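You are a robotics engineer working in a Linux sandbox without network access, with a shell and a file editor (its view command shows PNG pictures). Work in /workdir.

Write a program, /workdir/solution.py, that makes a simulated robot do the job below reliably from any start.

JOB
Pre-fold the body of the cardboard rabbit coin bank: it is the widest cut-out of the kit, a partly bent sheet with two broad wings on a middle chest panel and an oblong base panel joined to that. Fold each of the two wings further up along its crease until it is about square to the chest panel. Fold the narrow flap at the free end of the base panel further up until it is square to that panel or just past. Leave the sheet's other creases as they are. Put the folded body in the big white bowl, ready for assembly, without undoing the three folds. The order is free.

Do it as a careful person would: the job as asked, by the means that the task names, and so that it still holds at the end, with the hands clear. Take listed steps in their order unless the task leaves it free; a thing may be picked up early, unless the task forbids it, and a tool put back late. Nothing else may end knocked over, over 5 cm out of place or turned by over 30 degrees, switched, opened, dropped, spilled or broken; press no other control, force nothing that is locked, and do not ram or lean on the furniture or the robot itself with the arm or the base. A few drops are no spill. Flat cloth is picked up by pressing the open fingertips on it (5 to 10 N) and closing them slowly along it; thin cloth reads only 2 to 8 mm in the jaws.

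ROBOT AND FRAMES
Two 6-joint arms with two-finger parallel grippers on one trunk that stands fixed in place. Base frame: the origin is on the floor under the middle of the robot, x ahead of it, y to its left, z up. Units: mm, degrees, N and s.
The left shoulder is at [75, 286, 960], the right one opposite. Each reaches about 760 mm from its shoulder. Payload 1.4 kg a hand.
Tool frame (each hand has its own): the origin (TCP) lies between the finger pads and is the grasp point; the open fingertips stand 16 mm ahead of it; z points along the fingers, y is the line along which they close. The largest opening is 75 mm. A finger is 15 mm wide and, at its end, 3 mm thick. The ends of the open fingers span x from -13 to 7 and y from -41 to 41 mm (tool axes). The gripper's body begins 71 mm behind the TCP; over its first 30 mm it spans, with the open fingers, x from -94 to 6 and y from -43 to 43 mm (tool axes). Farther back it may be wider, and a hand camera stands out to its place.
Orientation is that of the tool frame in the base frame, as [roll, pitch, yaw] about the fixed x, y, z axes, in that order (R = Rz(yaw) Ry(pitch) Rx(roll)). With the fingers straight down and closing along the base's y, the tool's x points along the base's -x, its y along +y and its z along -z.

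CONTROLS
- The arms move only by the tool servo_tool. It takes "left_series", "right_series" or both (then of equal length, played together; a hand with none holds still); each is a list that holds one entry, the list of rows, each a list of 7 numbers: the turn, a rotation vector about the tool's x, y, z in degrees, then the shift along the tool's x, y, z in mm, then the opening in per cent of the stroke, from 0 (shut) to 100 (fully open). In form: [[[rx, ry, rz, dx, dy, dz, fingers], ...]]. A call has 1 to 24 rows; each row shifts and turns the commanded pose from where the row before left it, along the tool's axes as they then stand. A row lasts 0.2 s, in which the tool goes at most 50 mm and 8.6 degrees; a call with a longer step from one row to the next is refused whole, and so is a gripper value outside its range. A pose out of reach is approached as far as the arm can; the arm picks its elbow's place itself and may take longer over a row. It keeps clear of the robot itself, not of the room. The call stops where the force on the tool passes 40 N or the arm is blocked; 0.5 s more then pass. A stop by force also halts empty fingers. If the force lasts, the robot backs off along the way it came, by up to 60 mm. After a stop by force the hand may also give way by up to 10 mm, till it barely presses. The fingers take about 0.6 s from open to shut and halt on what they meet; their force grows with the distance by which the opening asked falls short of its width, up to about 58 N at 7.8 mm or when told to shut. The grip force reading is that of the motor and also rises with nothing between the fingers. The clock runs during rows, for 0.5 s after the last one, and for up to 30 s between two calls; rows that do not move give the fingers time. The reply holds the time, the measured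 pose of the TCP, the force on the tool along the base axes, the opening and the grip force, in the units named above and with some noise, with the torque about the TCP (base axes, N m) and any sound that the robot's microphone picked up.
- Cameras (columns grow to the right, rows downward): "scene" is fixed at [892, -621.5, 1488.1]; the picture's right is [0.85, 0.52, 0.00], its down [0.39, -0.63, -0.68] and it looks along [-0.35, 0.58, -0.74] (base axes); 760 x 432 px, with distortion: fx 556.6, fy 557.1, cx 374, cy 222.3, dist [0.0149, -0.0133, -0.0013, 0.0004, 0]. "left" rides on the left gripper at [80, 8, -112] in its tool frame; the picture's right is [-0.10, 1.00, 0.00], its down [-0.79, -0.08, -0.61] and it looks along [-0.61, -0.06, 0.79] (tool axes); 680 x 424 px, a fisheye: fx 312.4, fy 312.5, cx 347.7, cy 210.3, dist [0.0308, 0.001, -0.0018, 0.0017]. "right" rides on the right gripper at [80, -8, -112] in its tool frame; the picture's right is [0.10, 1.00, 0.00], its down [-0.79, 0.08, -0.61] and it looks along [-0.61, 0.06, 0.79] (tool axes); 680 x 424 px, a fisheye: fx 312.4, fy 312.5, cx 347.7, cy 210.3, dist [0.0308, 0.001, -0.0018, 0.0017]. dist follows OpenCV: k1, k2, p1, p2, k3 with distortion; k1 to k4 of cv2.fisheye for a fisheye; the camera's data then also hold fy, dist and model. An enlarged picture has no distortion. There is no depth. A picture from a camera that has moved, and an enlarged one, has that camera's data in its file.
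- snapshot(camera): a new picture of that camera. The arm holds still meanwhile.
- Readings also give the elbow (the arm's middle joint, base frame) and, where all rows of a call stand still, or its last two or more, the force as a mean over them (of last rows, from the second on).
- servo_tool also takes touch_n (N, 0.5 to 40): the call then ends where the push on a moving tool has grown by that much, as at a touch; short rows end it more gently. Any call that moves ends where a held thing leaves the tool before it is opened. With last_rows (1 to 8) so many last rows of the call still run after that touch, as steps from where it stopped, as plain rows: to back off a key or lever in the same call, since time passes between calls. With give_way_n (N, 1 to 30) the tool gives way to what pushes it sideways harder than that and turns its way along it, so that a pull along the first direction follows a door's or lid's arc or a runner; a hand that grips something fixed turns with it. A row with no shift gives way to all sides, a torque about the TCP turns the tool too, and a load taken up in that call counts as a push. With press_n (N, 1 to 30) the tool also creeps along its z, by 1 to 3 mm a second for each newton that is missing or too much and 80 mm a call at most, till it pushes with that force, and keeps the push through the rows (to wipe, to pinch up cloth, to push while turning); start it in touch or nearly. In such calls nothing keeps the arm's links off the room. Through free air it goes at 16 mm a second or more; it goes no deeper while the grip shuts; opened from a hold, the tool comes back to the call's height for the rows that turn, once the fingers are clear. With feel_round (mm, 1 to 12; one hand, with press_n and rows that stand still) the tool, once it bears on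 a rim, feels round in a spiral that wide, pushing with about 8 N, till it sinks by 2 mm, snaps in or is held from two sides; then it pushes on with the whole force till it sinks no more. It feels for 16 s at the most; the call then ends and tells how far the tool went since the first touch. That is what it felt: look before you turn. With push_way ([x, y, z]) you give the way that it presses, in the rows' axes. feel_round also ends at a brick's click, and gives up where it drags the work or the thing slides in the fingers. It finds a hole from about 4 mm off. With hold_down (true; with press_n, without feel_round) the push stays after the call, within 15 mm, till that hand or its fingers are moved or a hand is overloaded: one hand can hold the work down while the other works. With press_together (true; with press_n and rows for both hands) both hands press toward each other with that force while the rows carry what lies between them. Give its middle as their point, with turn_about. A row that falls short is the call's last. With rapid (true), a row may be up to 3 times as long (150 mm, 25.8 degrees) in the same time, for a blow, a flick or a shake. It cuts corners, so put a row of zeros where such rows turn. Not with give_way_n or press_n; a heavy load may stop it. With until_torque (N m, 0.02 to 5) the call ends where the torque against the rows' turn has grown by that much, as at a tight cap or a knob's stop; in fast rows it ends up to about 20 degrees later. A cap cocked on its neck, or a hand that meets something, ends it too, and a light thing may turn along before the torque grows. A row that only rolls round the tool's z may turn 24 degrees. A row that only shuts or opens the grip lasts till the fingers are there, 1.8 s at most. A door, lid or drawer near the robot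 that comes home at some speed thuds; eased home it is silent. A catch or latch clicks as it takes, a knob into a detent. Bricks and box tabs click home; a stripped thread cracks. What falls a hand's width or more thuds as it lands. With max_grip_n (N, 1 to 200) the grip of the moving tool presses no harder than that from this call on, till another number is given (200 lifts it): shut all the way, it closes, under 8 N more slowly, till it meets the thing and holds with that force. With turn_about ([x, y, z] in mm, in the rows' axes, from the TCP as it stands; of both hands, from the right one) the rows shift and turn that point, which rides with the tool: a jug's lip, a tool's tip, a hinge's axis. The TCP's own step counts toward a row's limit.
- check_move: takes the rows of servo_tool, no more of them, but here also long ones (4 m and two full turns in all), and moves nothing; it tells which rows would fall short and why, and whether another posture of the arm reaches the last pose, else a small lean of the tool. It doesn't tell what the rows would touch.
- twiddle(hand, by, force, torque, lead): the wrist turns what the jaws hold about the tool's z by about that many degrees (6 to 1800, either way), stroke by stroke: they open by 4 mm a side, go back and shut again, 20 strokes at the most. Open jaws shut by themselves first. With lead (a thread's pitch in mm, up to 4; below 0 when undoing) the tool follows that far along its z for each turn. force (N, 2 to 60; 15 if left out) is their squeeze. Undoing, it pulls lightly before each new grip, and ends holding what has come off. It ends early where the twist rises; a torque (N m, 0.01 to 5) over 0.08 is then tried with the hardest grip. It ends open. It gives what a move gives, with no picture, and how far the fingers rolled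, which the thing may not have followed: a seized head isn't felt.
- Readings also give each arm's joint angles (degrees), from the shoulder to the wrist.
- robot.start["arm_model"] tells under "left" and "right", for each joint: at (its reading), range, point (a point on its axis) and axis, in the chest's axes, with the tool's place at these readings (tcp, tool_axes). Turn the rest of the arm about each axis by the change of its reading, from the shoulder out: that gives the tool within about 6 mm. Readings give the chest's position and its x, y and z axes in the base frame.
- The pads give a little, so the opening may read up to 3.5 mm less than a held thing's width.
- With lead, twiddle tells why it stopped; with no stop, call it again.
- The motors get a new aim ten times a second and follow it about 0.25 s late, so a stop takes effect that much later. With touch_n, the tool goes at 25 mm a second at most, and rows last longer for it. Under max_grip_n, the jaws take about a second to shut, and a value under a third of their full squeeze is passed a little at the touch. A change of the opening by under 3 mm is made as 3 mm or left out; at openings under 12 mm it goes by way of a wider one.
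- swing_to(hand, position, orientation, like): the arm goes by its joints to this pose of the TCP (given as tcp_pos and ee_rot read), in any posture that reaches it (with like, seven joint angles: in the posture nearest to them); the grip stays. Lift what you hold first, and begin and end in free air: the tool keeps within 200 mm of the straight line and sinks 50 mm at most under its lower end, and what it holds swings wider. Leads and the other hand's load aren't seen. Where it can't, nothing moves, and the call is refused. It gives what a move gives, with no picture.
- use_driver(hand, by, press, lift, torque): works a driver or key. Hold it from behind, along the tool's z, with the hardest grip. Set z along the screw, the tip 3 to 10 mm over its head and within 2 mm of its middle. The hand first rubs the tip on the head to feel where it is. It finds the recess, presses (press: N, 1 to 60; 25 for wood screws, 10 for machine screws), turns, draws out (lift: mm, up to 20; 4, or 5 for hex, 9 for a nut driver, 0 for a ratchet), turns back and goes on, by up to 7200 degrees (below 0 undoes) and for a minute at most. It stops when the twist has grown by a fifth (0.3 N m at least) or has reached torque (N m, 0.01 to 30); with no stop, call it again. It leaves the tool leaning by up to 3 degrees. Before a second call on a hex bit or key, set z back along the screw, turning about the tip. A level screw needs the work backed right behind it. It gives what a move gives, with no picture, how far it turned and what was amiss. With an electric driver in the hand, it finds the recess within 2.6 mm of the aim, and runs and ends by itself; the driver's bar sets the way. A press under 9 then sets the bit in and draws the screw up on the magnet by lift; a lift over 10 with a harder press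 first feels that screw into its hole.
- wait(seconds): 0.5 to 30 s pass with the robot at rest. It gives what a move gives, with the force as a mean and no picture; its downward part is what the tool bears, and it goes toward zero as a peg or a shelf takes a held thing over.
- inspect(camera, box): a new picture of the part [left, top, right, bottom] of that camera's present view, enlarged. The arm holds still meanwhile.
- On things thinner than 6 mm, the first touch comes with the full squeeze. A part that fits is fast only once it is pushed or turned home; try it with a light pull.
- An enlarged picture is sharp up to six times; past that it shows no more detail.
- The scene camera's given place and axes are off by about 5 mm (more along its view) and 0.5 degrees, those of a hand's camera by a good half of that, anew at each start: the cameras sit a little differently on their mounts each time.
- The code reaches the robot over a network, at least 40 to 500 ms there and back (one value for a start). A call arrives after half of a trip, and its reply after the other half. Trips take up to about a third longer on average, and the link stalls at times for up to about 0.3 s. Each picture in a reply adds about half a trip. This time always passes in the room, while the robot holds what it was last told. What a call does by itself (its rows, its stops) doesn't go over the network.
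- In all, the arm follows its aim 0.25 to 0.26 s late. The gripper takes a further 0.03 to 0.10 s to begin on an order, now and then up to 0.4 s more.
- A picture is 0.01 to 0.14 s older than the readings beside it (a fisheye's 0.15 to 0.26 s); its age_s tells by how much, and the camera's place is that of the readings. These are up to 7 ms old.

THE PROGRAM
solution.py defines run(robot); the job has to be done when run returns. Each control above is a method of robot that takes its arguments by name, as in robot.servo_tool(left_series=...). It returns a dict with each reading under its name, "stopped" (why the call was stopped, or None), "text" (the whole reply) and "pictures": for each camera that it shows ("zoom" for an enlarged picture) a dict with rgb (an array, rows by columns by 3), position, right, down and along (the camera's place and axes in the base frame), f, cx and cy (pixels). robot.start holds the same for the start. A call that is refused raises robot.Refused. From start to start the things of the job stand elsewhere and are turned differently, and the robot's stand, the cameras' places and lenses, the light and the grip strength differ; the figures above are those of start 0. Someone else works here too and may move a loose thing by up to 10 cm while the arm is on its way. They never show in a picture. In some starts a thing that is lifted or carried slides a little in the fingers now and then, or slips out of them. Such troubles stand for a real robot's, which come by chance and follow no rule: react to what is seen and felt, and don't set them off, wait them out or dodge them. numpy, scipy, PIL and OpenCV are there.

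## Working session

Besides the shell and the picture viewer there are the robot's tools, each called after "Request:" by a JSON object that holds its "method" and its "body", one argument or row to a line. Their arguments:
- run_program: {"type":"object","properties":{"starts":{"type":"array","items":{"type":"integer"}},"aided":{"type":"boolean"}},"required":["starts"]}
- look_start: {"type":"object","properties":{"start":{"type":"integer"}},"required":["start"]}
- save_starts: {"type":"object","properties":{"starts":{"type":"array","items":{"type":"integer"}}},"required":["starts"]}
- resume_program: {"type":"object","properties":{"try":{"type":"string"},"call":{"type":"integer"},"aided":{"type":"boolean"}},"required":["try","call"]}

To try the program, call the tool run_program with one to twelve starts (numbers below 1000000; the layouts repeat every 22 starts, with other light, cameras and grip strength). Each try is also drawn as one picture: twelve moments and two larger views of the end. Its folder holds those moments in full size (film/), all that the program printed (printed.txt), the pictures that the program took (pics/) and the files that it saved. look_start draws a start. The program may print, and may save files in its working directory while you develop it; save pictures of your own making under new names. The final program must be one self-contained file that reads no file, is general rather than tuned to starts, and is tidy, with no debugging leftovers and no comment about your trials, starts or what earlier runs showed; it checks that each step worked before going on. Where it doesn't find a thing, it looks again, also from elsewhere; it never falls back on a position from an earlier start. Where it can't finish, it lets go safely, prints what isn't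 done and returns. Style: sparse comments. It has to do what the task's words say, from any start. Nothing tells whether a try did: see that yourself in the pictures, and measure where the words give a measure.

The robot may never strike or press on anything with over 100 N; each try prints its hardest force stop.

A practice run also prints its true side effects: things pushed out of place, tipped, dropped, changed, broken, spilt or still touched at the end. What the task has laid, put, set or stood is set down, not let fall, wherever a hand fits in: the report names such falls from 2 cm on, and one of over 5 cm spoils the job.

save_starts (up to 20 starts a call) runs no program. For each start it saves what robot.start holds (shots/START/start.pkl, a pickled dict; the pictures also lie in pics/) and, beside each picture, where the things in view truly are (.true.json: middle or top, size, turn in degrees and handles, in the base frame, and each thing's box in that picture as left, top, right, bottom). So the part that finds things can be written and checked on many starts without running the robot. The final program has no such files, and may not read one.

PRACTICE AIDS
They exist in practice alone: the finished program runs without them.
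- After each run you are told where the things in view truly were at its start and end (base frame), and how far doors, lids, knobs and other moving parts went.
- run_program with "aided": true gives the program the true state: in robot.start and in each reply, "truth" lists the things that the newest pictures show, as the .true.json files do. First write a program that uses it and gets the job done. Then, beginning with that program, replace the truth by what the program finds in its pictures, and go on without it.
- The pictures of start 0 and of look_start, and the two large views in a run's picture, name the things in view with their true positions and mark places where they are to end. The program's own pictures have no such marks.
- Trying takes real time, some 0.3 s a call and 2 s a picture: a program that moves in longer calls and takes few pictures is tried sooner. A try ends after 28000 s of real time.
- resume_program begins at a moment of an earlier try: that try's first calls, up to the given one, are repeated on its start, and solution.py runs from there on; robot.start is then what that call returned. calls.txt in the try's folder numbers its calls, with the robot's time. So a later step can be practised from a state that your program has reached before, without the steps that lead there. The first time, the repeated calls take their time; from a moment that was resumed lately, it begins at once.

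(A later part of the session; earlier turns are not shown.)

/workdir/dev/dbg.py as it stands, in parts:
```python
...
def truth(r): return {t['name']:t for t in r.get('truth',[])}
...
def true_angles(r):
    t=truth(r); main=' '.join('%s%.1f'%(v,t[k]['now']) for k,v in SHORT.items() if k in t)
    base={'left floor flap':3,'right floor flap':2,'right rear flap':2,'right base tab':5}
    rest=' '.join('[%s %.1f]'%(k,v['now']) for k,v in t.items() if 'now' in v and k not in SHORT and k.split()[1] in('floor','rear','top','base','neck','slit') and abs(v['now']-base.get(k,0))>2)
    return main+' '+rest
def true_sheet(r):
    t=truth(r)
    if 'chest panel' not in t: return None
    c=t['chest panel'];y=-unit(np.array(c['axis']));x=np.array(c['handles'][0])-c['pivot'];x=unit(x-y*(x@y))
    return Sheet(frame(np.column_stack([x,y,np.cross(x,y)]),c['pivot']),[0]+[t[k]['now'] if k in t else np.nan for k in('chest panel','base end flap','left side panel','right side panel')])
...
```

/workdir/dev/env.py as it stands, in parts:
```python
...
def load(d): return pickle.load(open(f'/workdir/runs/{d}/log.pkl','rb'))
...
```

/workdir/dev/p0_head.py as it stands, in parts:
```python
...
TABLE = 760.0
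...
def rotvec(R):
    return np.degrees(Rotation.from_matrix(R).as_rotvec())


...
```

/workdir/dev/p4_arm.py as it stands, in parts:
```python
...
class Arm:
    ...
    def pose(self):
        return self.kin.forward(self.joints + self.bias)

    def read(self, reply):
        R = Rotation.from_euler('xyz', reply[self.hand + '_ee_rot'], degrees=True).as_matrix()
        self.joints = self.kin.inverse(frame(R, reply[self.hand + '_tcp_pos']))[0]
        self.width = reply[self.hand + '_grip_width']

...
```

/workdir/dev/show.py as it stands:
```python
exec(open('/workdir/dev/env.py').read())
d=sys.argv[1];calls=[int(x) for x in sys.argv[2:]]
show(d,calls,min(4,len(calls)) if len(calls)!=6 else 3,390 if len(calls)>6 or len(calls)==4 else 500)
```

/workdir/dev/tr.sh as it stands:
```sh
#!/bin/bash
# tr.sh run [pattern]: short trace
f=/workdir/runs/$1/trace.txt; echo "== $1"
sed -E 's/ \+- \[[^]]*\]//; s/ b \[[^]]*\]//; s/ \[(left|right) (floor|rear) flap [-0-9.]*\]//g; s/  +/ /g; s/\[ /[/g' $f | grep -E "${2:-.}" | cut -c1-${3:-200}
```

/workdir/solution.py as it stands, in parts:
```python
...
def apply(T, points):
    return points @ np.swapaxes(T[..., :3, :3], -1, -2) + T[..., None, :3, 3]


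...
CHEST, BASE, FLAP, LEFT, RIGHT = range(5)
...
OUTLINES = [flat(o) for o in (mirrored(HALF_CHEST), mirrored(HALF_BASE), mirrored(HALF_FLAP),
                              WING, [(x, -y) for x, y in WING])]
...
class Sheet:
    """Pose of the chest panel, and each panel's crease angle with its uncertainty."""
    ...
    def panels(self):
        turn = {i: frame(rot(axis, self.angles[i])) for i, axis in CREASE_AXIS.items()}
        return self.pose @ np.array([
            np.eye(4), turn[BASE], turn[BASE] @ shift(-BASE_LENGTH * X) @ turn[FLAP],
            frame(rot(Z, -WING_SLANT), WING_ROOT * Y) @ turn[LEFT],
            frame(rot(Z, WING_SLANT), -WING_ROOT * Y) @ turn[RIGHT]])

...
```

View /workdir/pics/a.png

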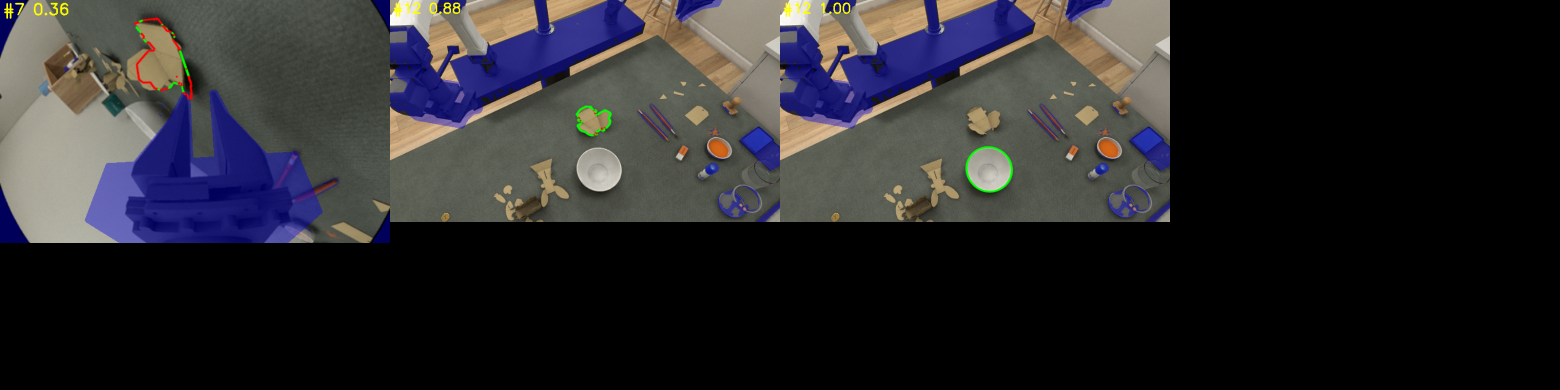

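```bash
cd /workdir; dev/tr.sh 009_start11 'PICK|hold|pinched|FOLD' 170 | head -12; dev/tr.sh 009_start0 'PICK|hold|FOLD|release' 170; cd dev; cat > b3.py <<'EOF'
exec(open('env.py').read())
import sys
L=load(sys.argv[1]);a,b=int(sys.argv[2]),int(sys.argv[3])
for i,(n,k,r) in enumerate(L[:b+1]):
    if i<a: continue
    S=true_sheet(r);h=sys.argv[4]
    print(i,n[:5],r.get('t'),r.get(h+'_tcp_pos'),r.get(h+'_grip_width'),r.get(h+'_grasp_force'),r.get(h+'_contact_force'),'' if S is None else (S.pose[:3,3]-Z*TABLE,rotvec(S.pose[:3,:3]),true_angles(r)[:26]),[l for l in r.get('text','').split('\n') if 'sound' in l or 'hear' in l or 'left the' in l])
EOF
python3 b3.py 009_start11 128 150 right
```

```text
== 009_start11
#3 PICK_UP t 0.0 right right wing lean -40 flip 1 rating 11.3 [0. 6. 6.]
#20 pinched w 0.7 miss [0.7 0.2 1. ] | true [528. -100. 2.] [-0. -0. 0.] F45.0 L44.9 R44.7 C7.8 
#22 hold 0.96/476 w 0.7 [538.8 -102.5 18.6] [-0. -0.7 1. ] | true [530. -99. 17.] [-0. -1.1 0. ] F45.0 L44.9 R44.5 C7.8 
#24 hold 1.00/482 w 0.7 [408.3 22.1 17.3] [-0.7 -0.8 30.2] | true [400. 24. 16.] [-1.1 -0.3 29.4] F45.0 L44.8 R43.9 C7.8 
#29 FOLD t 48.6 left end flap lean -15 flip 1 rating 12.7 [0. 6. 6.]
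#44 pinched w 0.4 miss [0.5 -0.3 -1. ] | true [397. 25. 1.] [-0. -0. 28.6] F62.1 L44.7 R44.2 C7.0 
#62 pinched w 0.4 miss [0.4 -1. -0.1] | true [397. 23. 1.] [-0. -0. 28.6] F94.8 L44.2 R43.9 C6.8 
#70 FOLD t 115.4 left left wing lean -30 flip -1 rating 15.0 [2.7 6. 6. ]
#83 pinched w 0.7 miss [1.5 0.9 -0.7] | true [400. 24. 1.] [-0. -0. 28.9] F96.4 L44.0 R43.9 C6.9
#91 FOLD t 149.2 right right wing lean -30 flip 1 rating 15.0 [2.7 7. 6. ]
#109 pinched w 0.7 miss [0.7 -0.1 0.6] | true [398. 22. 1.] [-0. -0. 29.4] F96.4 L88.4 R43.5 C5.4 
== 009_start0
#3 PICK_UP t 0.0 right right wing lean -40 flip 1 rating 12.3 [0. 6. 6.]
#26 hold 0.94/492 w 0.5 [575.8 -100.2 20.2] [-0.2 -1.4 0.9] | true [581. -99. 19.] [-0.6 -1.1 0.6] F45.0 L44.8 R44.2 C7.8 
#28 hold 0.99/516 w 0.5 [457.9 -44.4 18.7] [-0.3 -0. -59.6] | true [462. -46. 19.] [0.1 1.3 -60.1] F45.0 L44.7 R43.7 C7.7 
#32 FOLD t 49.9 right end flap lean -15 flip -1 rating 13.2 [0. 6. 6.]
#59 PICK_UP t 85.8 right right wing lean 15 flip -1 rating 13.5 [0.6 6. 6. ]
#75 hold 0.83/316 w 0.5 [459.6 -47.4 14.6] [-5.3 1.5 -59.9] | true [465. -47. 14.] [-6.4 1. -60.2] F95.3 L44.0 R36.6 C5.7
#77 hold 0.83/324 w 0.5 [461. -50.6 15.7] [-1.3 1.4 -119.4] | true [468. -52. 15.] [-2.2 1.1 -119.9] F95.0 L44.1 R35.4 C6.0
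#83 FOLD t 122.1 right left wing lean -30 flip 1 rating 15.0 [0.6 6. 6. ]
#105 PICK_UP t 152.2 right left wing lean -15 flip 1 rating 17.2 [0.6 6.1 6. ]
#123 hold 0.98/372 w 0.5 [457.4 -54.3 15.4] [-0.2 0.1 -117.7] | true [463. -52. 15.] [0.4 -0.6 -118.1] F94.3 L88.9 R39.4 C6.0 
#125 hold 1.00/376 w 0.5 [463.9 -149.4 17.6] [0.2 -0.5 -163. ] | true [469. -146. 18.] [0.2 -1.6 -163.2] F94.2 L88.3 R39.7 C6.2 
#134 FOLD t 187.1 right right wing lean -15 flip -1 rating 16.5 [0.6 6.1 6. ]
#156 PICK_UP t 217.4 right right wing lean -55 flip -1 rating 8.2 [0.6 6.1 9. ]
#174 hold 0.94/366 w 0.8 [458.2 -151.9 13.8] [-1.8 2.8 -162.8] | true [465. -150. 14.] [-2.1 3. -163.7] F93.7 L87.5 R84.5 C6.8
#178 hold 0.98/408 w 0.8 [798.6 -193.1 97.3] [11.1 10.8 -171.2] | true [802. -190. 95.] [11.1 10.3 -171.7] F93.5 L87.4 R83.1 C7.0
#182 hold 0.95/378 w 0.8 [783.5 -202.9 78.4] [12.1 9.1 -171.2] | true [787. -199. 76.] [12.7 8.6 -171.7] F93.4 L87.4 R82.7 C7.0
#186 release | true [787. -201. 53.] [12.7 8.6 -172.3] F93.4 L87.3 R82.5 C7.1 
128 inspe None None None None None (array([398.,  25.,   1.]), array([-0. , -0. , 29.9]), 'F96.3 L87.6 R87.2 C4.9 [ri') []
129 servo 213.5 [427.4, 6.9, 795.0] 19.6 0.1 [-0.7, 0.1, 2.1] (array([398.,  25.,   1.]), array([-0. , -0. , 29.9]), 'F96.3 L87.6 R87.2 C4.9 [ri') []
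130 servo 214.6 [427.5, 6.0, 794.9] 19.6 0.0 [2.0, 1.4, -2.7] (array([398.,  25.,   1.]), array([-0. , -0. , 29.9]), 'F96.3 L87.6 R87.2 C4.9 [ri') []
131 servo 216.5 [427.7, 6.3, 795.7] 0.7 54.8 [2.8, 1.9, -0.2] (array([396.,  27.,   1.]), array([-0. , -0. , 29.9]), 'F96.3 L87.3 R86.6 C4.8 [ri') []
132 servo 218.0 [426.7, 5.8, 809.8] 0.7 54.8 [1.5, 1.4, -2.1] (array([396.,  26.,   8.]), array([-10.1,  -7.3,  29.5]), 'F96.3 L87.2 R74.8 C5.4 [ri') []
133 inspe None None None None None (array([397.,  26.,   8.]), array([-10. ,  -7.5,  29.5]), 'F96.3 L87.1 R74.8 C5.4 [ri') []
134 inspe None None None None None (array([397.,  26.,   8.]), array([-10. ,  -7.5,  29.5]), 'F96.3 L87.1 R74.8 C5.5 [ri') []
135 servo 224.3 [676.8, -204.2, 901.7] 0.7 55.4 [-7.0, -1.9, 2.3] (array([ 682., -175.,   90.]), array([-33.2, -11. , -33.5]), 'F96.2 L86.7 R53.9 C8.1 [ri') []
136 servo 226.2 [711.3, -234.7, 901.6] 0.7 55.1 [-7.3, -1.6, 0.1] (array([ 721., -212.,   84.]), array([-46.5,  -8.2, -42.2]), 'F96.2 L86.6 R41.4 C11.8 [r') []
137 inspe None None None None None (array([ 721., -212.,   84.]), array([-46.5,  -8.2, -42.2]), 'F96.2 L86.6 R41.3 C11.8 [r') []
138 inspe None None None None None (array([ 721., -212.,   84.]), array([-46.5,  -8.2, -42.2]), 'F96.2 L86.5 R41.2 C11.7 [r') []
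139 servo 228.7 [719.9, -234.5, 886.3] 0.7 55.0 [0.1, -0.4, 1.7] (array([ 729., -212.,   69.]), array([-46.9,  -8.4, -42.5]), 'F96.2 L86.4 R40.8 C11.4 [r') []
140 servo 229.8 [718.6, -238.7, 878.3] 0.7 55.7 [-10.8, -2.3, 1.4] (array([ 727., -217.,   61.]), array([-48.2,  -7.7, -42.1]), 'F96.2 L86.4 R40.5 C11.2 [r') []
141 servo 230.9 [719.6, -236.9, 882.2] 0.7 55.1 [7.7, 1.7, -1.5] (array([ 728., -217.,   63.]), array([-48.2,  -7.7, -42.1]), 'F96.2 L86.3 R40.3 C11.1 [r') []
142 servo 232.0 [718.8, -237.0, 881.5] 0.7 55.6 [5.5, 1.0, -0.6] (array([ 728., -218.,   63.]), array([-48.5,  -7.5, -42.5]), 'F96.1 L86.3 R40.0 C11.0 [r') []
143 inspe None None None None None (array([ 728., -218.,   63.]), array([-48.5,  -7.5, -42.5]), 'F96.1 L86.3 R40.0 C10.9 [r') []
144 inspe None None None None None (array([ 728., -218.,   63.]), array([-48.5,  -7.5, -42.5]), 'F96.1 L86.3 R39.9 C10.9 [r') []
145 servo 235.2 [717.9, -236.0, 860.2] 0.7 55.0 [5.8, 0.7, 1.1] (array([ 727., -215.,   44.]), array([-42.1,  -7.7, -42.8]), 'F96.1 L86.2 R45.7 C10.4 [r') []
146 servo 236.3 [717.6, -236.4, 859.1] 0.7 55.1 [-3.8, -1.4, 2.3] (array([ 727., -215.,   44.]), array([-41.1,  -7.2, -42.8]), 'F96.1 L86.1 R46.9 C10.5 [r') []
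147 servo 237.4 [718.8, -236.3, 856.7] 0.7 55.1 [-3.2, -1.1, 1.6] (array([ 729., -215.,   42.]), array([-38.2,  -8.2, -42.8]), 'F96.1 L86.1 R49.8 C10.5 [r') []
148 servo 238.5 [719.0, -236.2, 857.2] 0.7 55.6 [2.8, 0.5, -1.1] (array([ 729., -214.,   42.]), array([-38.2,  -8.2, -42.8]), 'F96.1 L86.1 R49.9 C10.6 [r') []
149 servo 239.6 [719.0, -236.0, 857.3] 0.7 55.1 [5.8, 0.4, -1.5] (array([ 728., -214.,   42.]), array([-38.6,  -9.1, -42.5]), 'F96.1 L86.1 R50.0 C10.6 [r') []
150 servo 241.6 [718.9, -235.9, 857.4] 25.5 0.0 [5.4, 1.4, -0.8] (array([ 728., -216.,   39.]), array([-30.5, -13.4, -42. ]), 'F96.1 L86.0 R49.8 C10.6 [r') []
```

```bash
cd /workdir/dev; python3 show.py 009_start11 128 133 137 143; cp ../pics/a.png ../pics/b.png; python3 show.py 009_start3 178 182 183 187; python3 -c "
import cv2,numpy as np
cv2.imwrite('../pics/a.png',np.vstack([cv2.imread('../pics/b.png'),cv2.imread('../pics/a.png')]))"
```

```text
(no output)
```

View /workdir/pics/a.png

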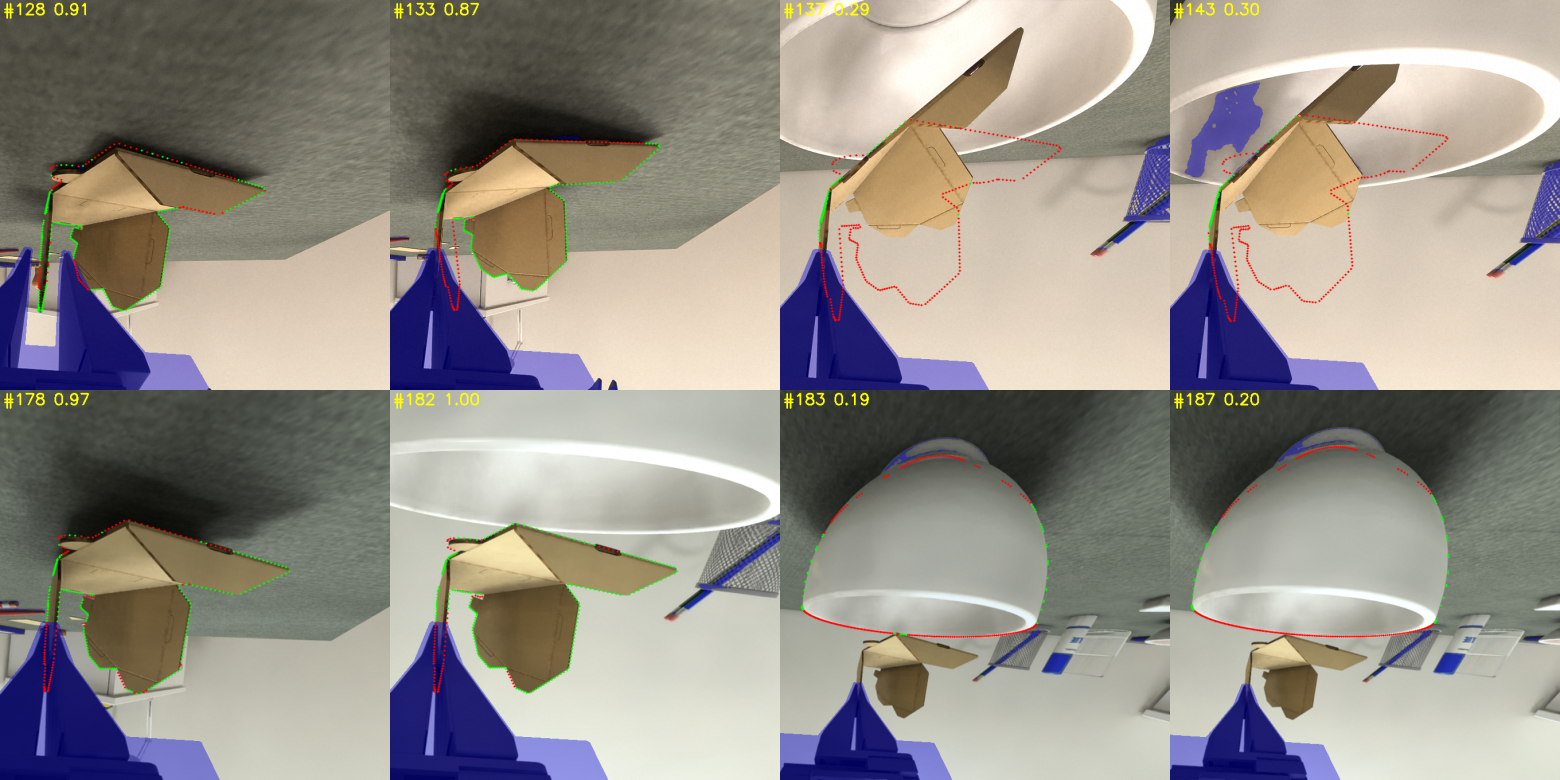

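```bash
cd /workdir/dev; cat > b3.py <<'EOF'
exec(open('env.py').read())
import sys
L=load(sys.argv[1]);a,b=int(sys.argv[2]),int(sys.argv[3])
for i,(n,k,r) in enumerate(L[:b+1]):
    if i<a or n!='servo_tool': continue
    S=true_sheet(r);h=sys.argv[4]
    print(i,r.get('t'),r.get(h+'_tcp_pos'),r.get(h+'_grip_width'),r.get(h+'_contact_force'),*(('',) if S is None else (S.pose[:3,3]-Z*TABLE,rotvec(S.pose[:3,:3]),true_angles(r).split('[')[0])),*[l for l in r.get('text','').split('\n') if 'sound' in l or 'hear' in l or 'left the' in l])
EOF
python3 b3.py 009_start0 69 82 right; for r in 009_start{1,3,6,7,12} 008_start{0,4}; do ./tr.sh $r 'PICK|hold|release' 300 | sed -E 's/.*PICK_UP t [0-9.]+ /P /; s/rating.*//; s/.*(hold|release).*\] (F)/ \2/; s/ C[0-9.]+.*//; s/ F[0-9.]+//' | tr '\n' '|'; echo; done
```

```text
69 104.6 [433.9, -102.0, 788.1] 20.5 [-0.1, 0.0, 1.0] [463. -50.   1.] [ -0.    0.  -59.8] F95.4 L43.9 R43.8 C5.3 
70 105.6 [432.9, -101.3, 787.8] 20.5 [-1.4, -2.4, 2.3] [463. -50.   1.] [ -0.    0.  -59.8] F95.4 L43.9 R43.8 C5.3 
72 106.8 [432.9, -101.2, 787.8] 20.5 [-1.4, -2.3, 1.5] [463. -50.   1.] [ -0.    0.  -59.8] F95.4 L43.9 R43.8 C5.3 
73 108.6 [433.3, -100.9, 788.3] 0.5 [-0.5, -1.9, 1.5] [463. -50.   1.] [ -0.    0.  -60.1] F95.3 L43.9 R43.3 C5.6 
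74 110.0 [435.1, -98.4, 805.2] 0.5 [2.9, 0.3, -3.0] [465. -47.  14.] [ -6.4   1.  -60.2] F95.3 L44.0 R36.7 C5.7 
76 115.1 [400.6, -54.4, 791.4] 0.5 [-1.0, -5.3, 1.1] [468. -52.  15.] [  -2.2    1.1 -119.9] F95.0 L44.1 R35.4 C6.0 
78 116.7 [401.9, -50.9, 778.9] 0.5 [0.8, 1.0, 1.8] [470. -48.   4.] [  -0.7    1.2 -119.9] F95.0 L44.1 R35.1 C6.1 
79 117.7 [400.3, -54.6, 775.7] 0.5 [-0.3, -0.6, 1.2] [468. -51.   1.] [  -1.5   -0.1 -119.9] F94.9 L44.1 R35.0 C6.1 
80 118.7 [400.5, -55.5, 776.4] 0.5 [0.9, 2.4, -1.8] [467. -52.   1.] [  -1.5   -0.1 -119.9] F94.9 L44.1 R35.5 C6.2 
81 120.5 [399.8, -56.4, 776.6] 19.5 [-0.6, -0.2, -2.6] [467. -52.   1.] [  -0.    -0.  -119.9] F94.9 L44.1 R36.5 C6.3 
82 122.1 [360.5, -35.1, 805.7] 19.5 [0.9, 1.2, -3.3] [467. -52.   1.] [  -0.    -0.  -119.9] F94.9 L44.1 R36.5 C6.3 
== 009_start1|P left left wing lean -40 flip -1 | L44.4 R44.8| L44.0 R44.7|P right left wing lean -40 flip -1 | L87.5 R88.2| L86.4 R87.3| L85.8 R86.8| L85.1 R86.3|
== 009_start3|P right right wing lean -40 flip 1 | L44.8 R44.8| L44.7 R44.2|P right right wing lean -55 flip 1 | L84.7 R90.1| L84.5 R89.6| L84.5 R89.5| L84.5 R89.4|
== 009_start6|P left left wing lean -40 flip -1 | L43.9 R44.8| L43.6 R44.8|P right right wing lean -30 flip 1 | L87.0 R89.4| L86.7 R86.7| L86.4 R85.5| L86.3 R85.2|
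== 009_start7|P left left wing lean -40 flip -1 | L44.1 R44.8| L43.7 R44.7|P right left wing lean -30 flip -1 | L85.4 R87.0| L84.4 R85.9| L83.5 R85.1| L83.2 R84.7|
== 009_start12|P left left wing lean -30 flip -1 | L43.7 R44.8| L43.4 R44.7|P right left wing lean -30 flip -1 | L87.7 R86.6| L86.7 R86.1| L85.9 R85.8| L85.6 R85.7|
== 008_start0|P right right wing lean -40 flip 1 | L44.9 R45.2| L44.7 R44.4|P left right wing lean -40 flip 1 | L43.2 R42.6| L43.4 R42.4|P right right wing lean -55 flip -1 | L85.5 R87.2| L85.2 R85.8| L85.2 R85.4| L85.1 R85.1|
== 008_start4|P left left wing lean -30 flip -1 | L44.5 R44.8| L44.0 R44.7|P right right wing lean -40 flip 1 | L83.1 R85.2| L83.0 R84.1| L82.9 R83.5| L82.8 R82.8|
```

```bash
cd /workdir/dev; cat > e4.py <<'EOF'
def run(robot):
    r=robot.start
    R=Rotation.from_euler('xyz',r['right_ee_rot'],degrees=True).as_matrix()
    def go(v,n,tag):
        r=robot.servo_tool(right_series=[[[0,0,0,*(R.T@np.array(v,float)).tolist(),0]]*n]);S=true_sheet(r)
        print(tag,r['t'],r['right_tcp_pos'][2],S and S.pose[2,3].round()-760,true_angles(r).split('[')[0])
    for i in range(6): go((0,0,1),5,'slow')
    for i in range(2): go((0,0,0),24,'wait')
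    for i in range(2): go((0,0,5),5,'mid')
    go((10,-5,0),10,'side');go((-10,5,0),10,'side')
    go((0,0,15),2,'fast');go((0,0,-15),2,'fast')
    go((30,-15,0),4,'fastside');go((-30,15,0),4,'fastside')
EOF
cat p[0-9]_*.py dbg.py e4.py > ../solution.py
```

```text
(no output)
```

Request:
{"method": "resume_program", "body": {
  "try": "009_start11",
  "call": 131,
  "aided": true
}}

```text
start 11: the program ran to its end; ended at 252 s after 16 calls; force stops 0; side effects: body sheet/side r is still touched; body sheet/floor flap r is still touched; body sheet/rear flap r is still touched; body sheet/side r does not stay where it was left; picture: runs/010_start11/film.png
truly, at the start (base frame, mm): base end flap middle [476.0, -100.0, 772.0], turned to 45.0 degrees (shut 0.0, open 98.0); left side panel middle [563.0, -61.0, 777.0], turned to 44.9 degrees (shut 0.0, open 82.0); right side panel middle [563.0, -139.0, 777.0], turned to 45.0 degrees (shut 0.0, open 82.0); cardboard body sheet middle [503.0, -100.0, 764.0], turned -90.0 degrees; sponge bowl middle [730.0, -200.0, 794.0], turned -90.0 degrees; right base tab middle [505.0, -137.0, 764.0], turned to 5.0 degrees (shut 0.0, open 109.0); right floor flap middle [534.0, -152.0, 780.0], turned to 2.0 degrees (shut 0.0, open 109.0); right rear flap middle [562.0, -163.0, 799.0], turned to 2.0 degrees (shut 0.0, open 94.0); left floor flap middle [534.0, -49.0, 780.0], turned to 3.0 degrees (shut 0.0, open 109.0); left rear flap middle [562.0, -37.0, 799.0], turned to -0.0 degrees (shut 0.0, open 94.0); chest panel middle [553.0, -100.0, 761.0], turned to 7.9 degrees (shut 0.0, open 99.0); right top flap middle [587.0, -145.0, 790.0], turned to -0.0 degrees (shut 0.0, open 85.0); left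 top flap middle [587.0, -55.0, 790.0], turned to -0.0 degrees (shut 0.0, open 85.0); left neck tab middle [591.0, -82.0, 766.0], turned to -0.0 degrees (shut 0.0, open 75.0); rump panel middle [600.0, -355.0, 769.0], turned to 33.0 degrees (shut 0.0, open 29.0)
truly, at the end (base frame, mm): base end flap middle [360.0, -2.0, 813.0], turned to 96.0 degrees (shut 0.0, open 98.0); left side panel middle [409.0, 64.0, 820.0], turned to 85.8 degrees (shut 0.0, open 82.0); right side panel middle [435.0, 20.0, 862.0], turned to 39.0 degrees (shut 0.0, open 82.0); cardboard body sheet middle [383.0, 6.0, 813.0], turned -67.0 degrees; sponge bowl middle [730.0, -200.0, 794.0], turned -90.0 degrees; right rear flap middle [431.0, 13.0, 894.0], turned to 0.0 degrees (shut 0.0, open 94.0); right floor flap middle [415.0, -4.0, 867.0], turned to -4.4 degrees (shut 0.0, open 109.0); right top flap middle [451.0, 35.0, 881.0], turned to -0.0 degrees (shut 0.0, open 85.0); right base tab middle [394.0, -17.0, 840.0], turned to 5.0 degrees (shut 0.0, open 109.0); right neck tab middle [457.0, 45.0, 846.0], turned to -0.0 degrees (shut 0.0, open 75.0); chest panel middle [424.0, 33.0, 822.0], turned to 7.6 degrees (shut 0.0, open 99.0); left neck tab middle [445.0, 66.0, 824.0], turned to -0.0 degrees (shut 0.0, open 75.0); left top flap middle [417.0, 82.0, 841.0], turned to -0.0 degrees (shut 0.0, open 85.0); left rear flap middle [385.0, 79.0, 837.0], turned to -0.0 degrees (shut 0.0, open 94.0); left floor flap middle [381.0, 56.0, 810.0], turned to 4.6 degrees (shut 0.0, open 109.0); pencil middle [680.0, 100.0, 764.0], turned 3.0 degrees
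truly, parts that move: base end flap turns from 0 (shut) to 98 (open) degrees: 45 at the start, 45 to 102 on the way, 96 at the end; left side panel turns from 0 (shut) to 82 (open) degrees: 44.9 at the start, 44 to 94.1 on the way, 85.8 at the end; right side panel turns from 0 (shut) to 82 (open) degrees: 45 at the start, 39 to 94.4 on the way, 39 at the end; right base tab turns from 0 (shut) to 109 (open) degrees: 5 at the start, 5 to 5 on the way, 5 at the end; right floor flap turns from 0 (shut) to 109 (open) degrees: 2 at the start, -6.7 to 2.5 on the way, -4.4 at the end; right rear flap turns from 0 (shut) to 94 (open) degrees: 2 at the start, 0 to 2 on the way, 0 at the end; left floor flap turns from 0 (shut) to 109 (open) degrees: 3 at the start, -0.7 to 4.6 on the way, 4.6 at the end; left rear flap turns from 0 (shut) to 94 (open) degrees: -0 at the start, -0 to 3.1 on the way, -0 at the end
slow 218.2 800.6 3.0 F96.3 L87.2 R82.3 C5.0 
slow 219.9 805.2 6.0 F96.2 L87.0 R78.6 C5.2 
slow 221.6 810.5 9.0 F96.2 L86.9 R74.1 C5.9 
slow 223.3 815.5 12.0 F96.2 L86.8 R70.4 C6.1 
slow 225.0 819.8 14.0 F96.2 L86.7 R67.1 C6.3 
slow 226.7 824.8 17.0 F96.2 L86.6 R63.1 C6.5 
wait 232.2 825.2 17.0 F96.1 L86.3 R62.6 C7.0 
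wait 237.8 825.4 17.0 F96.1 L86.1 R62.2 C7.5 
mid 239.5 848.3 31.0 F96.1 L86.1 R42.9 C7.6 
mid 241.2 872.8 55.0 F96.1 L86.0 R41.4 C7.6 
side 243.9 884.5 67.0 F96.1 L86.0 R40.8 C7.6 
side 246.6 875.2 57.0 F96.1 L85.9 R40.1 C7.6 
fast 247.7 903.7 85.0 F96.0 L85.9 R39.9 C7.6 
fast 248.8 885.9 68.0 F96.0 L85.9 R39.7 C7.6 
fastside 250.3 885.2 67.0 F96.0 L85.8 R39.3 C7.6 
fastside 251.8 874.6 56.0 F96.0 L85.8 R39.0 C7.6
```

```bash
cd /workdir/dev; cat > e4.py <<'EOF'
def run(robot):
    r=robot.start
    R=Rotation.from_euler('xyz',r['right_ee_rot'],degrees=True).as_matrix()
    S=true_sheet(r);axis=R.T@S.panels()[RIGHT][:3,0]
    def log(tag,r):
        S=true_sheet(r)
        print(tag,r['t'],r['right_tcp_pos'][2],*(('',) if S is None else (S.pose[2,3].round()-760,'roll %.0f'%np.degrees(np.arcsin(S.panels()[RIGHT][:3,0]@np.cross(Z,S.pose[:3,2]))),true_angles(r).split('[')[0])),r['stopped'] or '','reach' in r['text'])
    def go(v,n,tag): log(tag,robot.servo_tool(right_series=[[[0,0,0,*(R.T@np.array(v,float)).tolist(),0]]*n]))
    def turn(a,n): log('turn %d'%(a*n),robot.servo_tool(right_series=[[[*(axis*a).tolist(),0,0,0,0]]*n]))
    go((0,0,5),10,'up');go((0,0,5),12,'up')
    for i in range(4): turn(2,6)
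    for i in range(6): turn(-4,6)
EOF
cat p[0-9]_*.py dbg.py e4.py > ../solution.py
cat > com.py <<'EOF'
exec(open('env.py').read())
def com(o):
    m=cv2.moments(o[:,:2].astype(np.float32));return m['m00'],np.array([m['m10'],m['m01'],0])/m['m00']
for ang in ((0,8,45,45,45),(0,6,95,45,45),(0,5,95,87,87)):
    S=Sheet(np.eye(4),ang);P=S.panels();A,C=zip(*[com(o) for o in OUTLINES]);A=np.array(A);C=np.array([apply(T,c[None])[0] for T,c in zip(P,C)])
    for name,rest,T,ax in (('wing',[0,1,2,3],P[RIGHT],X),('base',[0,3,4],P[BASE],Y),('flap',[0,1,3,4],P[FLAP],Y)):
        c=A[rest]@C[rest]/A[rest].sum();a=T[:3,:3]@ax;d=c-T[:3,3];d-=a*(a@d)
        print(ang,name,A.round(),'arm',np.linalg.norm(d[:2]).round(1),d[2].round(1),'moment',(A[rest].sum()*np.linalg.norm(d[:2])/1000).round())
    print(' com',A@C/A.sum())
EOF
python3 com.py
```

```text
(0, 8, 45, 45, 45) wing [2737. 3501.  574. 3560. 3560.] arm 43.1 8.0 moment 447.0
(0, 8, 45, 45, 45) base [2737. 3501.  574. 3560. 3560.] arm 31.2 13.2 moment 308.0
(0, 8, 45, 45, 45) flap [2737. 3501.  574. 3560. 3560.] arm 65.6 3.8 moment 877.0
 com [13.8  0.  10.7]
(0, 6, 95, 45, 45) wing [2737. 3501.  574. 3560. 3560.] arm 43.1 7.7 moment 447.0
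(0, 6, 95, 45, 45) base [2737. 3501.  574. 3560. 3560.] arm 31.2 13.2 moment 308.0
(0, 6, 95, 45, 45) flap [2737. 3501.  574. 3560. 3560.] arm 65.8 5.2 moment 879.0
 com [13.9  0.  10.4]
(0, 5, 95, 87, 87) wing [2737. 3501.  574. 3560. 3560.] arm 38.3 10.1 moment 397.0
(0, 5, 95, 87, 87) base [2737. 3501.  574. 3560. 3560.] arm 27.6 18.6 moment 272.0
(0, 5, 95, 87, 87) flap [2737. 3501.  574. 3560. 3560.] arm 63.2 10.0 moment 844.0
 com [11.3  0.  14.1]
```

Request:
{"method": "resume_program", "body": {
  "try": "009_start11",
  "call": 131,
  "aided": true
}}

```text
start 11: the program ran to its end; ended at 242 s after 12 calls; force stops 0; side effects: body sheet/side r is still touched; body sheet/floor flap r is still touched; body sheet/rear flap r is still touched; picture: runs/011_start11/film.png
truly, at the start (base frame, mm): base end flap middle [476.0, -100.0, 772.0], turned to 45.0 degrees (shut 0.0, open 98.0); left side panel middle [563.0, -61.0, 777.0], turned to 44.9 degrees (shut 0.0, open 82.0); right side panel middle [563.0, -139.0, 777.0], turned to 45.0 degrees (shut 0.0, open 82.0); cardboard body sheet middle [503.0, -100.0, 764.0], turned -90.0 degrees; sponge bowl middle [730.0, -200.0, 794.0], turned -90.0 degrees; right base tab middle [505.0, -137.0, 764.0], turned to 5.0 degrees (shut 0.0, open 109.0); right floor flap middle [534.0, -152.0, 780.0], turned to 2.0 degrees (shut 0.0, open 109.0); right rear flap middle [562.0, -163.0, 799.0], turned to 2.0 degrees (shut 0.0, open 94.0); left floor flap middle [534.0, -49.0, 780.0], turned to 3.0 degrees (shut 0.0, open 109.0); left rear flap middle [562.0, -37.0, 799.0], turned to -0.0 degrees (shut 0.0, open 94.0); chest panel middle [553.0, -100.0, 761.0], turned to 7.9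 degrees (shut 0.0, open 99.0); right top flap middle [587.0, -145.0, 790.0], turned to -0.0 degrees (shut 0.0, open 85.0); left top flap middle [587.0, -55.0, 790.0], turned to -0.0 degrees (shut 0.0, open 85.0); left neck tab middle [591.0, -82.0, 766.0], turned to -0.0 degrees (shut 0.0, open 75.0); rump panel middle [600.0, -355.0, 769.0], turned to 33.0 degrees (shut 0.0, open 29.0)
truly, at the end (base frame, mm): base end flap middle [438.0, -79.0, 884.0], turned to 96.1 degrees (shut 0.0, open 98.0); left side panel middle [490.0, -16.0, 877.0], turned to 86.0 degrees (shut 0.0, open 82.0); right side panel middle [444.0, 5.0, 921.0], turned to 37.7 degrees (shut 0.0, open 82.0); cardboard body sheet middle [452.0, -63.0, 895.0], turned 158.0 degrees; sponge bowl middle [730.0, -200.0, 794.0], turned -90.0 degrees; right rear flap middle [416.0, 22.0, 919.0], turned to 0.0 degrees (shut 0.0, open 94.0); right floor flap middle [420.0, -13.0, 920.0], turned to -4.3 degrees (shut 0.0, open 109.0); right top flap middle [446.0, 34.0, 920.0], turned to 0.0 degrees (shut 0.0, open 85.0); right base tab middle [424.0, -50.0, 915.0], turned to 5.0 degrees (shut 0.0, open 109.0); chest panel middle [477.0, -22.0, 908.0], turned to 7.1 degrees (shut 0.0, open 99.0); left neck tab middle [503.0, 8.0, 902.0], turned to -0.0 degrees (shut 0.0, open 75.0); left top flap middle [489.0, 12.0, 869.0], turned to -0.0 degrees (shut 0.0, open 85.0); left rear flap middle [478.0, -10.0, 847.0], turned to -0.0 degrees (shut 0.0, open 94.0); left floor flap middle [482.0, -42.0, 862.0], turned to 4.6 degrees (shut 0.0, open 109.0); left base tab middle [482.0, -73.0, 875.0], turned to 2.6 degrees (shut 0.0, open 109.0); pencil middle [680.0, 100.0, 764.0], turned 3.0 degrees
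truly, parts that move: base end flap turns from 0 (shut) to 98 (open) degrees: 45 at the start, 45 to 96.3 on the way, 96.1 at the end; left side panel turns from 0 (shut) to 82 (open) degrees: 44.9 at the start, 44.9 to 87.3 on the way, 86 at the end; right side panel turns from 0 (shut) to 82 (open) degrees: 45 at the start, 37.7 to 86.6 on the way, 37.7 at the end; right base tab turns from 0 (shut) to 109 (open) degrees: 5 at the start, 5 to 5 on the way, 5 at the end; right floor flap turns from 0 (shut) to 109 (open) degrees: 2 at the start, -6.7 to 2 on the way, -4.3 at the end; right rear flap turns from 0 (shut) to 94 (open) degrees: 2 at the start, 0 to 2 on the way, 0 at the end; left floor flap turns from 0 (shut) to 109 (open) degrees: 3 at the start, 3 to 4.6 on the way, 4.6 at the end; left rear flap turns from 0 (shut) to 94 (open) degrees: -0 at the start, -0 to 0.3 on the way, -0 at the end
up 219.2 842.7 28.0 roll -39 F96.2 L87.1 R48.2 C6.3   False
up 222.3 901.4 84.0 roll -45 F96.2 L86.8 R41.3 C6.5   False
turn 12 224.2 909.4 97.0 roll -35 F96.2 L86.7 R40.8 C6.5   False
turn 12 226.1 910.7 106.0 roll -24 F96.2 L86.6 R40.2 C6.6   False
turn 12 228.1 911.2 116.0 roll -12 F96.2 L86.5 R39.8 C6.7   False
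turn 12 230.1 913.2 129.0 roll -0 F96.2 L86.4 R39.3 C6.7   False
turn -24 232.1 908.4 103.0 roll -24 F96.1 L86.3 R38.8 C6.8   False
turn -24 234.0 906.4 88.0 roll -48 F96.1 L86.2 R38.4 C6.8   False
turn -24 236.0 909.4 88.0 roll -72 F96.1 L86.2 R38.1 C6.9   False
turn -24 237.9 915.1 102.0 roll -84 F96.1 L86.1 R37.8 C7.0   False
turn -24 239.8 915.0 120.0 roll -59 F96.1 L86.0 R37.7 C7.0   False
turn -24 241.7 911.8 143.0 roll -35 F96.1 L86.0 R37.7 C7.1   False
```

```bash
cd /workdir/dev; cat > e4.py <<'EOF'
def run(robot):
    r=robot.start
    R=Rotation.from_euler('xyz',r['right_ee_rot'],degrees=True).as_matrix()
    def log(tag,r):
        S=true_sheet(r);t=truth(r)
        print(tag,r['t'],r['right_tcp_pos'][2],r['right_grip_width'],r['right_grasp_force'],*(('',) if S is None else (S.pose[2,3].round()-760,true_angles(r).split('[')[0])),[t[k]['now'] for k in('right floor flap','right rear flap') if k in t])
    def go(v,n,tag,g=0,**k): log(tag,robot.servo_tool(right_series=[[[0,0,0,*(R.T@np.array(v,float)).tolist(),g]]*n],**k))
    log('start',r)
    for f in (8,20,200):
        go((0,0,0),10,'shut %d'%f,max_grip_n=f)
        go((0,0,2),4,'up');go((0,0,0),10,'wait');go((0,0,-2),4,'down')
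        go((0,0,0),6,'open',26)
EOF
cat p[0-9]_*.py dbg.py e4.py > ../solution.py; python3 - <<'EOF'
exec(open('env.py').read())
for run,a,b in (('009_start11',129,134),('009_start0',71,82),('009_start3',174,180)):
  L=load(run)
  for i in range(a,b):
    t=truth(L[i][2]);print(run,i,[t[k]['now'] if k in t else None for k in('right side panel','right floor flap','right rear flap','right top flap')],end=' | ')
  print()
print(truth(L[3][2])['right floor flap'],truth(L[3][2])['right rear flap'],truth(L[3][2])['right side panel'])
EOF
```

```text
009_start11 129 [87.2, -0.4, 2.0, 0.1] | 009_start11 130 [87.2, -0.4, 2.0, 0.1] | 009_start11 131 [86.6, -6.7, 0.4, 0.1] | 009_start11 132 [74.8, -5.8, 0.1, 0.0] | 009_start11 133 [74.8, -5.8, 0.1, 0.0] | 
009_start0 71 [43.8, 2.5, 1.8, -0.0] | 009_start0 72 [43.8, 2.5, 1.8, -0.0] | 009_start0 73 [43.3, 0.1, 1.9, -0.0] | 009_start0 74 [36.7, -0.4, 1.9, -0.0] | 009_start0 75 [36.6, -0.4, 1.9, -0.0] | 009_start0 76 [35.4, -0.5, 2.0, -0.0] | 009_start0 77 [35.4, -0.5, 2.0, -0.0] | 009_start0 78 [35.1, -0.5, 2.0, -0.0] | 009_start0 79 [35.0, -0.5, 2.0, -0.0] | 009_start0 80 [35.5, -0.5, 2.0, -0.0] | 009_start0 81 [36.5, -0.4, 2.0, -0.0] | 
009_start3 174 [90.4, 0.7, 1.5, -0.1] | 009_start3 175 [90.4, 0.7, 1.5, -0.1] | 009_start3 176 [90.4, 0.8, 0.0, -0.1] | 009_start3 177 [90.2, 1.0, 0.0, -0.0] | 009_start3 178 [90.1, 1.0, 0.0, -0.0] | 009_start3 179 [90.1, 1.1, 0.0, -0.0] | 
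{'name': 'right floor flap', 'centre': [534.0, -102.0, 780.0], 'handles': [[534.0, -104.0, 782.0]], 'moves': 'turns', 'axis': [-0.33, 0.63, -0.7], 'pivot': [539.0, -99.0, 779.0], 'now': 2.0, 'shut_open': [0.0, 109.0]} {'name': 'right rear flap', 'centre': [562.0, -113.0, 799.0], 'handles': [[563.0, -114.0, 801.0]], 'moves': 'turns', 'axis': [-0.9, -0.42, 0.13], 'pivot': [560.0, -110.0, 796.0], 'now': 2.0, 'shut_open': [0.0, 94.0]} {'name': 'right side panel', 'centre': [563.0, -89.0, 777.0], 'handles': [[547.0, -114.0, 795.0]], 'moves': 'turns', 'axis': [-0.95, -0.31, 0.0], 'pivot': [556.0, -74.0, 761.0], 'now': 45.0, 'shut_open': [0.0, 82.0]}
```

Request:
{"method": "resume_program", "body": {
  "try": "009_start11",
  "call": 130,
  "aided": true
}}

```text
start 11: the program ran to its end; ended at 249 s after 15 calls; force stops 0; side effects: none; picture: runs/012_start11/film.png
truly, at the start (base frame, mm): base end flap middle [476.0, -100.0, 772.0], turned to 45.0 degrees (shut 0.0, open 98.0); left side panel middle [563.0, -61.0, 777.0], turned to 44.9 degrees (shut 0.0, open 82.0); right side panel middle [563.0, -139.0, 777.0], turned to 45.0 degrees (shut 0.0, open 82.0); cardboard body sheet middle [503.0, -100.0, 764.0], turned -90.0 degrees; sponge bowl middle [730.0, -200.0, 794.0], turned -90.0 degrees; right base tab middle [505.0, -137.0, 764.0], turned to 5.0 degrees (shut 0.0, open 109.0); right floor flap middle [534.0, -152.0, 780.0], turned to 2.0 degrees (shut 0.0, open 109.0); right rear flap middle [562.0, -163.0, 799.0], turned to 2.0 degrees (shut 0.0, open 94.0); left floor flap middle [534.0, -49.0, 780.0], turned to 3.0 degrees (shut 0.0, open 109.0); left rear flap middle [562.0, -37.0, 799.0], turned to -0.0 degrees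 (shut 0.0, open 94.0); chest panel middle [553.0, -100.0, 761.0], turned to 7.9 degrees (shut 0.0, open 99.0); right top flap middle [587.0, -145.0, 790.0], turned to -0.0 degrees (shut 0.0, open 85.0); left top flap middle [587.0, -55.0, 790.0], turned to -0.0 degrees (shut 0.0, open 85.0); left neck tab middle [591.0, -82.0, 766.0], turned to -0.0 degrees (shut 0.0, open 75.0); rump panel middle [600.0, -355.0, 769.0], turned to 33.0 degrees (shut 0.0, open 29.0)
truly, at the end (base frame, mm): base end flap middle [356.0, 6.0, 771.0], turned to 96.1 degrees (shut 0.0, open 98.0); left side panel middle [412.0, 66.0, 784.0], turned to 86.1 degrees (shut 0.0, open 82.0); right side panel middle [437.0, 21.0, 784.0], turned to 84.6 degrees (shut 0.0, open 82.0); cardboard body sheet middle [376.0, 17.0, 763.0], turned -61.0 degrees; sponge bowl middle [730.0, -200.0, 794.0], turned -90.0 degrees; right rear flap middle [434.0, 13.0, 815.0], turned to 0.1 degrees (shut 0.0, open 94.0); right floor flap middle [419.0, -3.0, 788.0], turned to -34.2 degrees (shut 0.0, open 109.0); right top flap middle [453.0, 35.0, 802.0], turned to -0.0 degrees (shut 0.0, open 85.0); right slit lip middle [409.0, 22.0, 761.0], turned to 0.1 degrees (shut 0.0, open 92.0); chest panel middle [420.0, 41.0, 761.0], turned to 5.5 degrees (shut 0.0, open 99.0); left rear flap middle [404.0, 66.0, 815.0], turned to 0.0 degrees (shut 0.0, open 94.0); left top flap middle [434.0, 71.0, 802.0], turned to -0.0 degrees (shut 0.0, open 85.0); right base tab middle [396.0, -15.0, 763.0], turned to 5.0 degrees (shut 0.0, open 109.0); left floor flap middle [382.0, 60.0, 788.0], turned to 4.6 degrees (shut 0.0, open 109.0); left neck tab middle [445.0, 71.0, 768.0], turned to -0.0 degrees (shut 0.0,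 open 75.0); pencil middle [680.0, 100.0, 764.0], turned 3.0 degrees
truly, parts that move: base end flap turns from 0 (shut) to 98 (open) degrees: 45 at the start, 45 to 102 on the way, 96.1 at the end; left side panel turns from 0 (shut) to 82 (open) degrees: 44.9 at the start, 44 to 94.1 on the way, 86.1 at the end; right side panel turns from 0 (shut) to 82 (open) degrees: 45 at the start, 43.5 to 94.4 on the way, 84.6 at the end; right base tab turns from 0 (shut) to 109 (open) degrees: 5 at the start, 5 to 5 on the way, 5 at the end; right floor flap turns from 0 (shut) to 109 (open) degrees: 2 at the start, -34.2 to 2.5 on the way, -34.2 at the end; right rear flap turns from 0 (shut) to 94 (open) degrees: 2 at the start, 0 to 2 on the way, 0.1 at the end; left floor flap turns from 0 (shut) to 109 (open) degrees: 3 at the start, -0.7 to 4.6 on the way, 4.6 at the end; left rear flap turns from 0 (shut) to 94 (open) degrees: -0 at the start, -0 to 3.1 on the way, 0 at the end
start 214.6 795.1 19.6 0.0 1.0 F96.3 L87.6 R87.2 C4.9  [-0.4, 2.0]
shut 8 218.3 797.1 0.7 30.8 1.0 F96.3 L87.3 R86.1 C5.3  [-0.4, 0.2]
up 219.8 802.1 0.7 30.9 6.0 F96.2 L87.2 R85.9 C5.4  [-0.4, 0.1]
wait 222.5 802.2 0.7 30.6 6.0 F96.2 L87.0 R85.5 C5.6  [-0.4, 0.0]
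down 224.1 803.2 0.7 30.7 7.0 F96.2 L86.9 R85.3 C5.7  [-0.3, 0.0]
open 226.2 805.5 20.0 0.0 1.0 F96.2 L86.7 R85.6 C3.3  [-0.3, 0.1]
shut 20 229.9 805.4 1.1 29.2 1.0 F96.2 L86.5 R86.8 C4.0  [-18.4, 0.4]
up 231.4 806.9 1.1 29.4 1.0 F96.2 L86.4 R85.5 C4.2  [-18.8, 0.3]
wait 234.1 806.9 1.1 30.0 1.0 F96.2 L86.3 R85.5 C4.5  [-19.3, 0.3]
down 235.6 806.4 1.1 29.7 1.0 F96.1 L86.3 R85.6 C4.7  [-19.5, 0.3]
open 237.7 804.6 19.2 0.0 1.0 F96.1 L86.3 R82.8 C4.7  [-29.2, 0.3]
shut 200 240.6 805.6 0.7 55.3 1.0 F96.1 L86.2 R86.7 C5.0  [-23.6, 0.0]
up 242.1 805.8 0.7 55.3 1.0 F96.1 L86.2 R86.8 C5.1  [-23.2, -0.0]
wait 244.8 805.9 0.7 54.7 1.0 F96.1 L86.1 R86.7 C5.3  [-22.6, -0.0]
down 246.3 806.0 0.7 55.0 1.0 F96.1 L86.1 R86.3 C5.5  [-22.3, -0.0]
open 248.4 805.9 20.0 0.0 1.0 F96.1 L86.1 R84.6 C5.5  [-34.2, 0.1]
```

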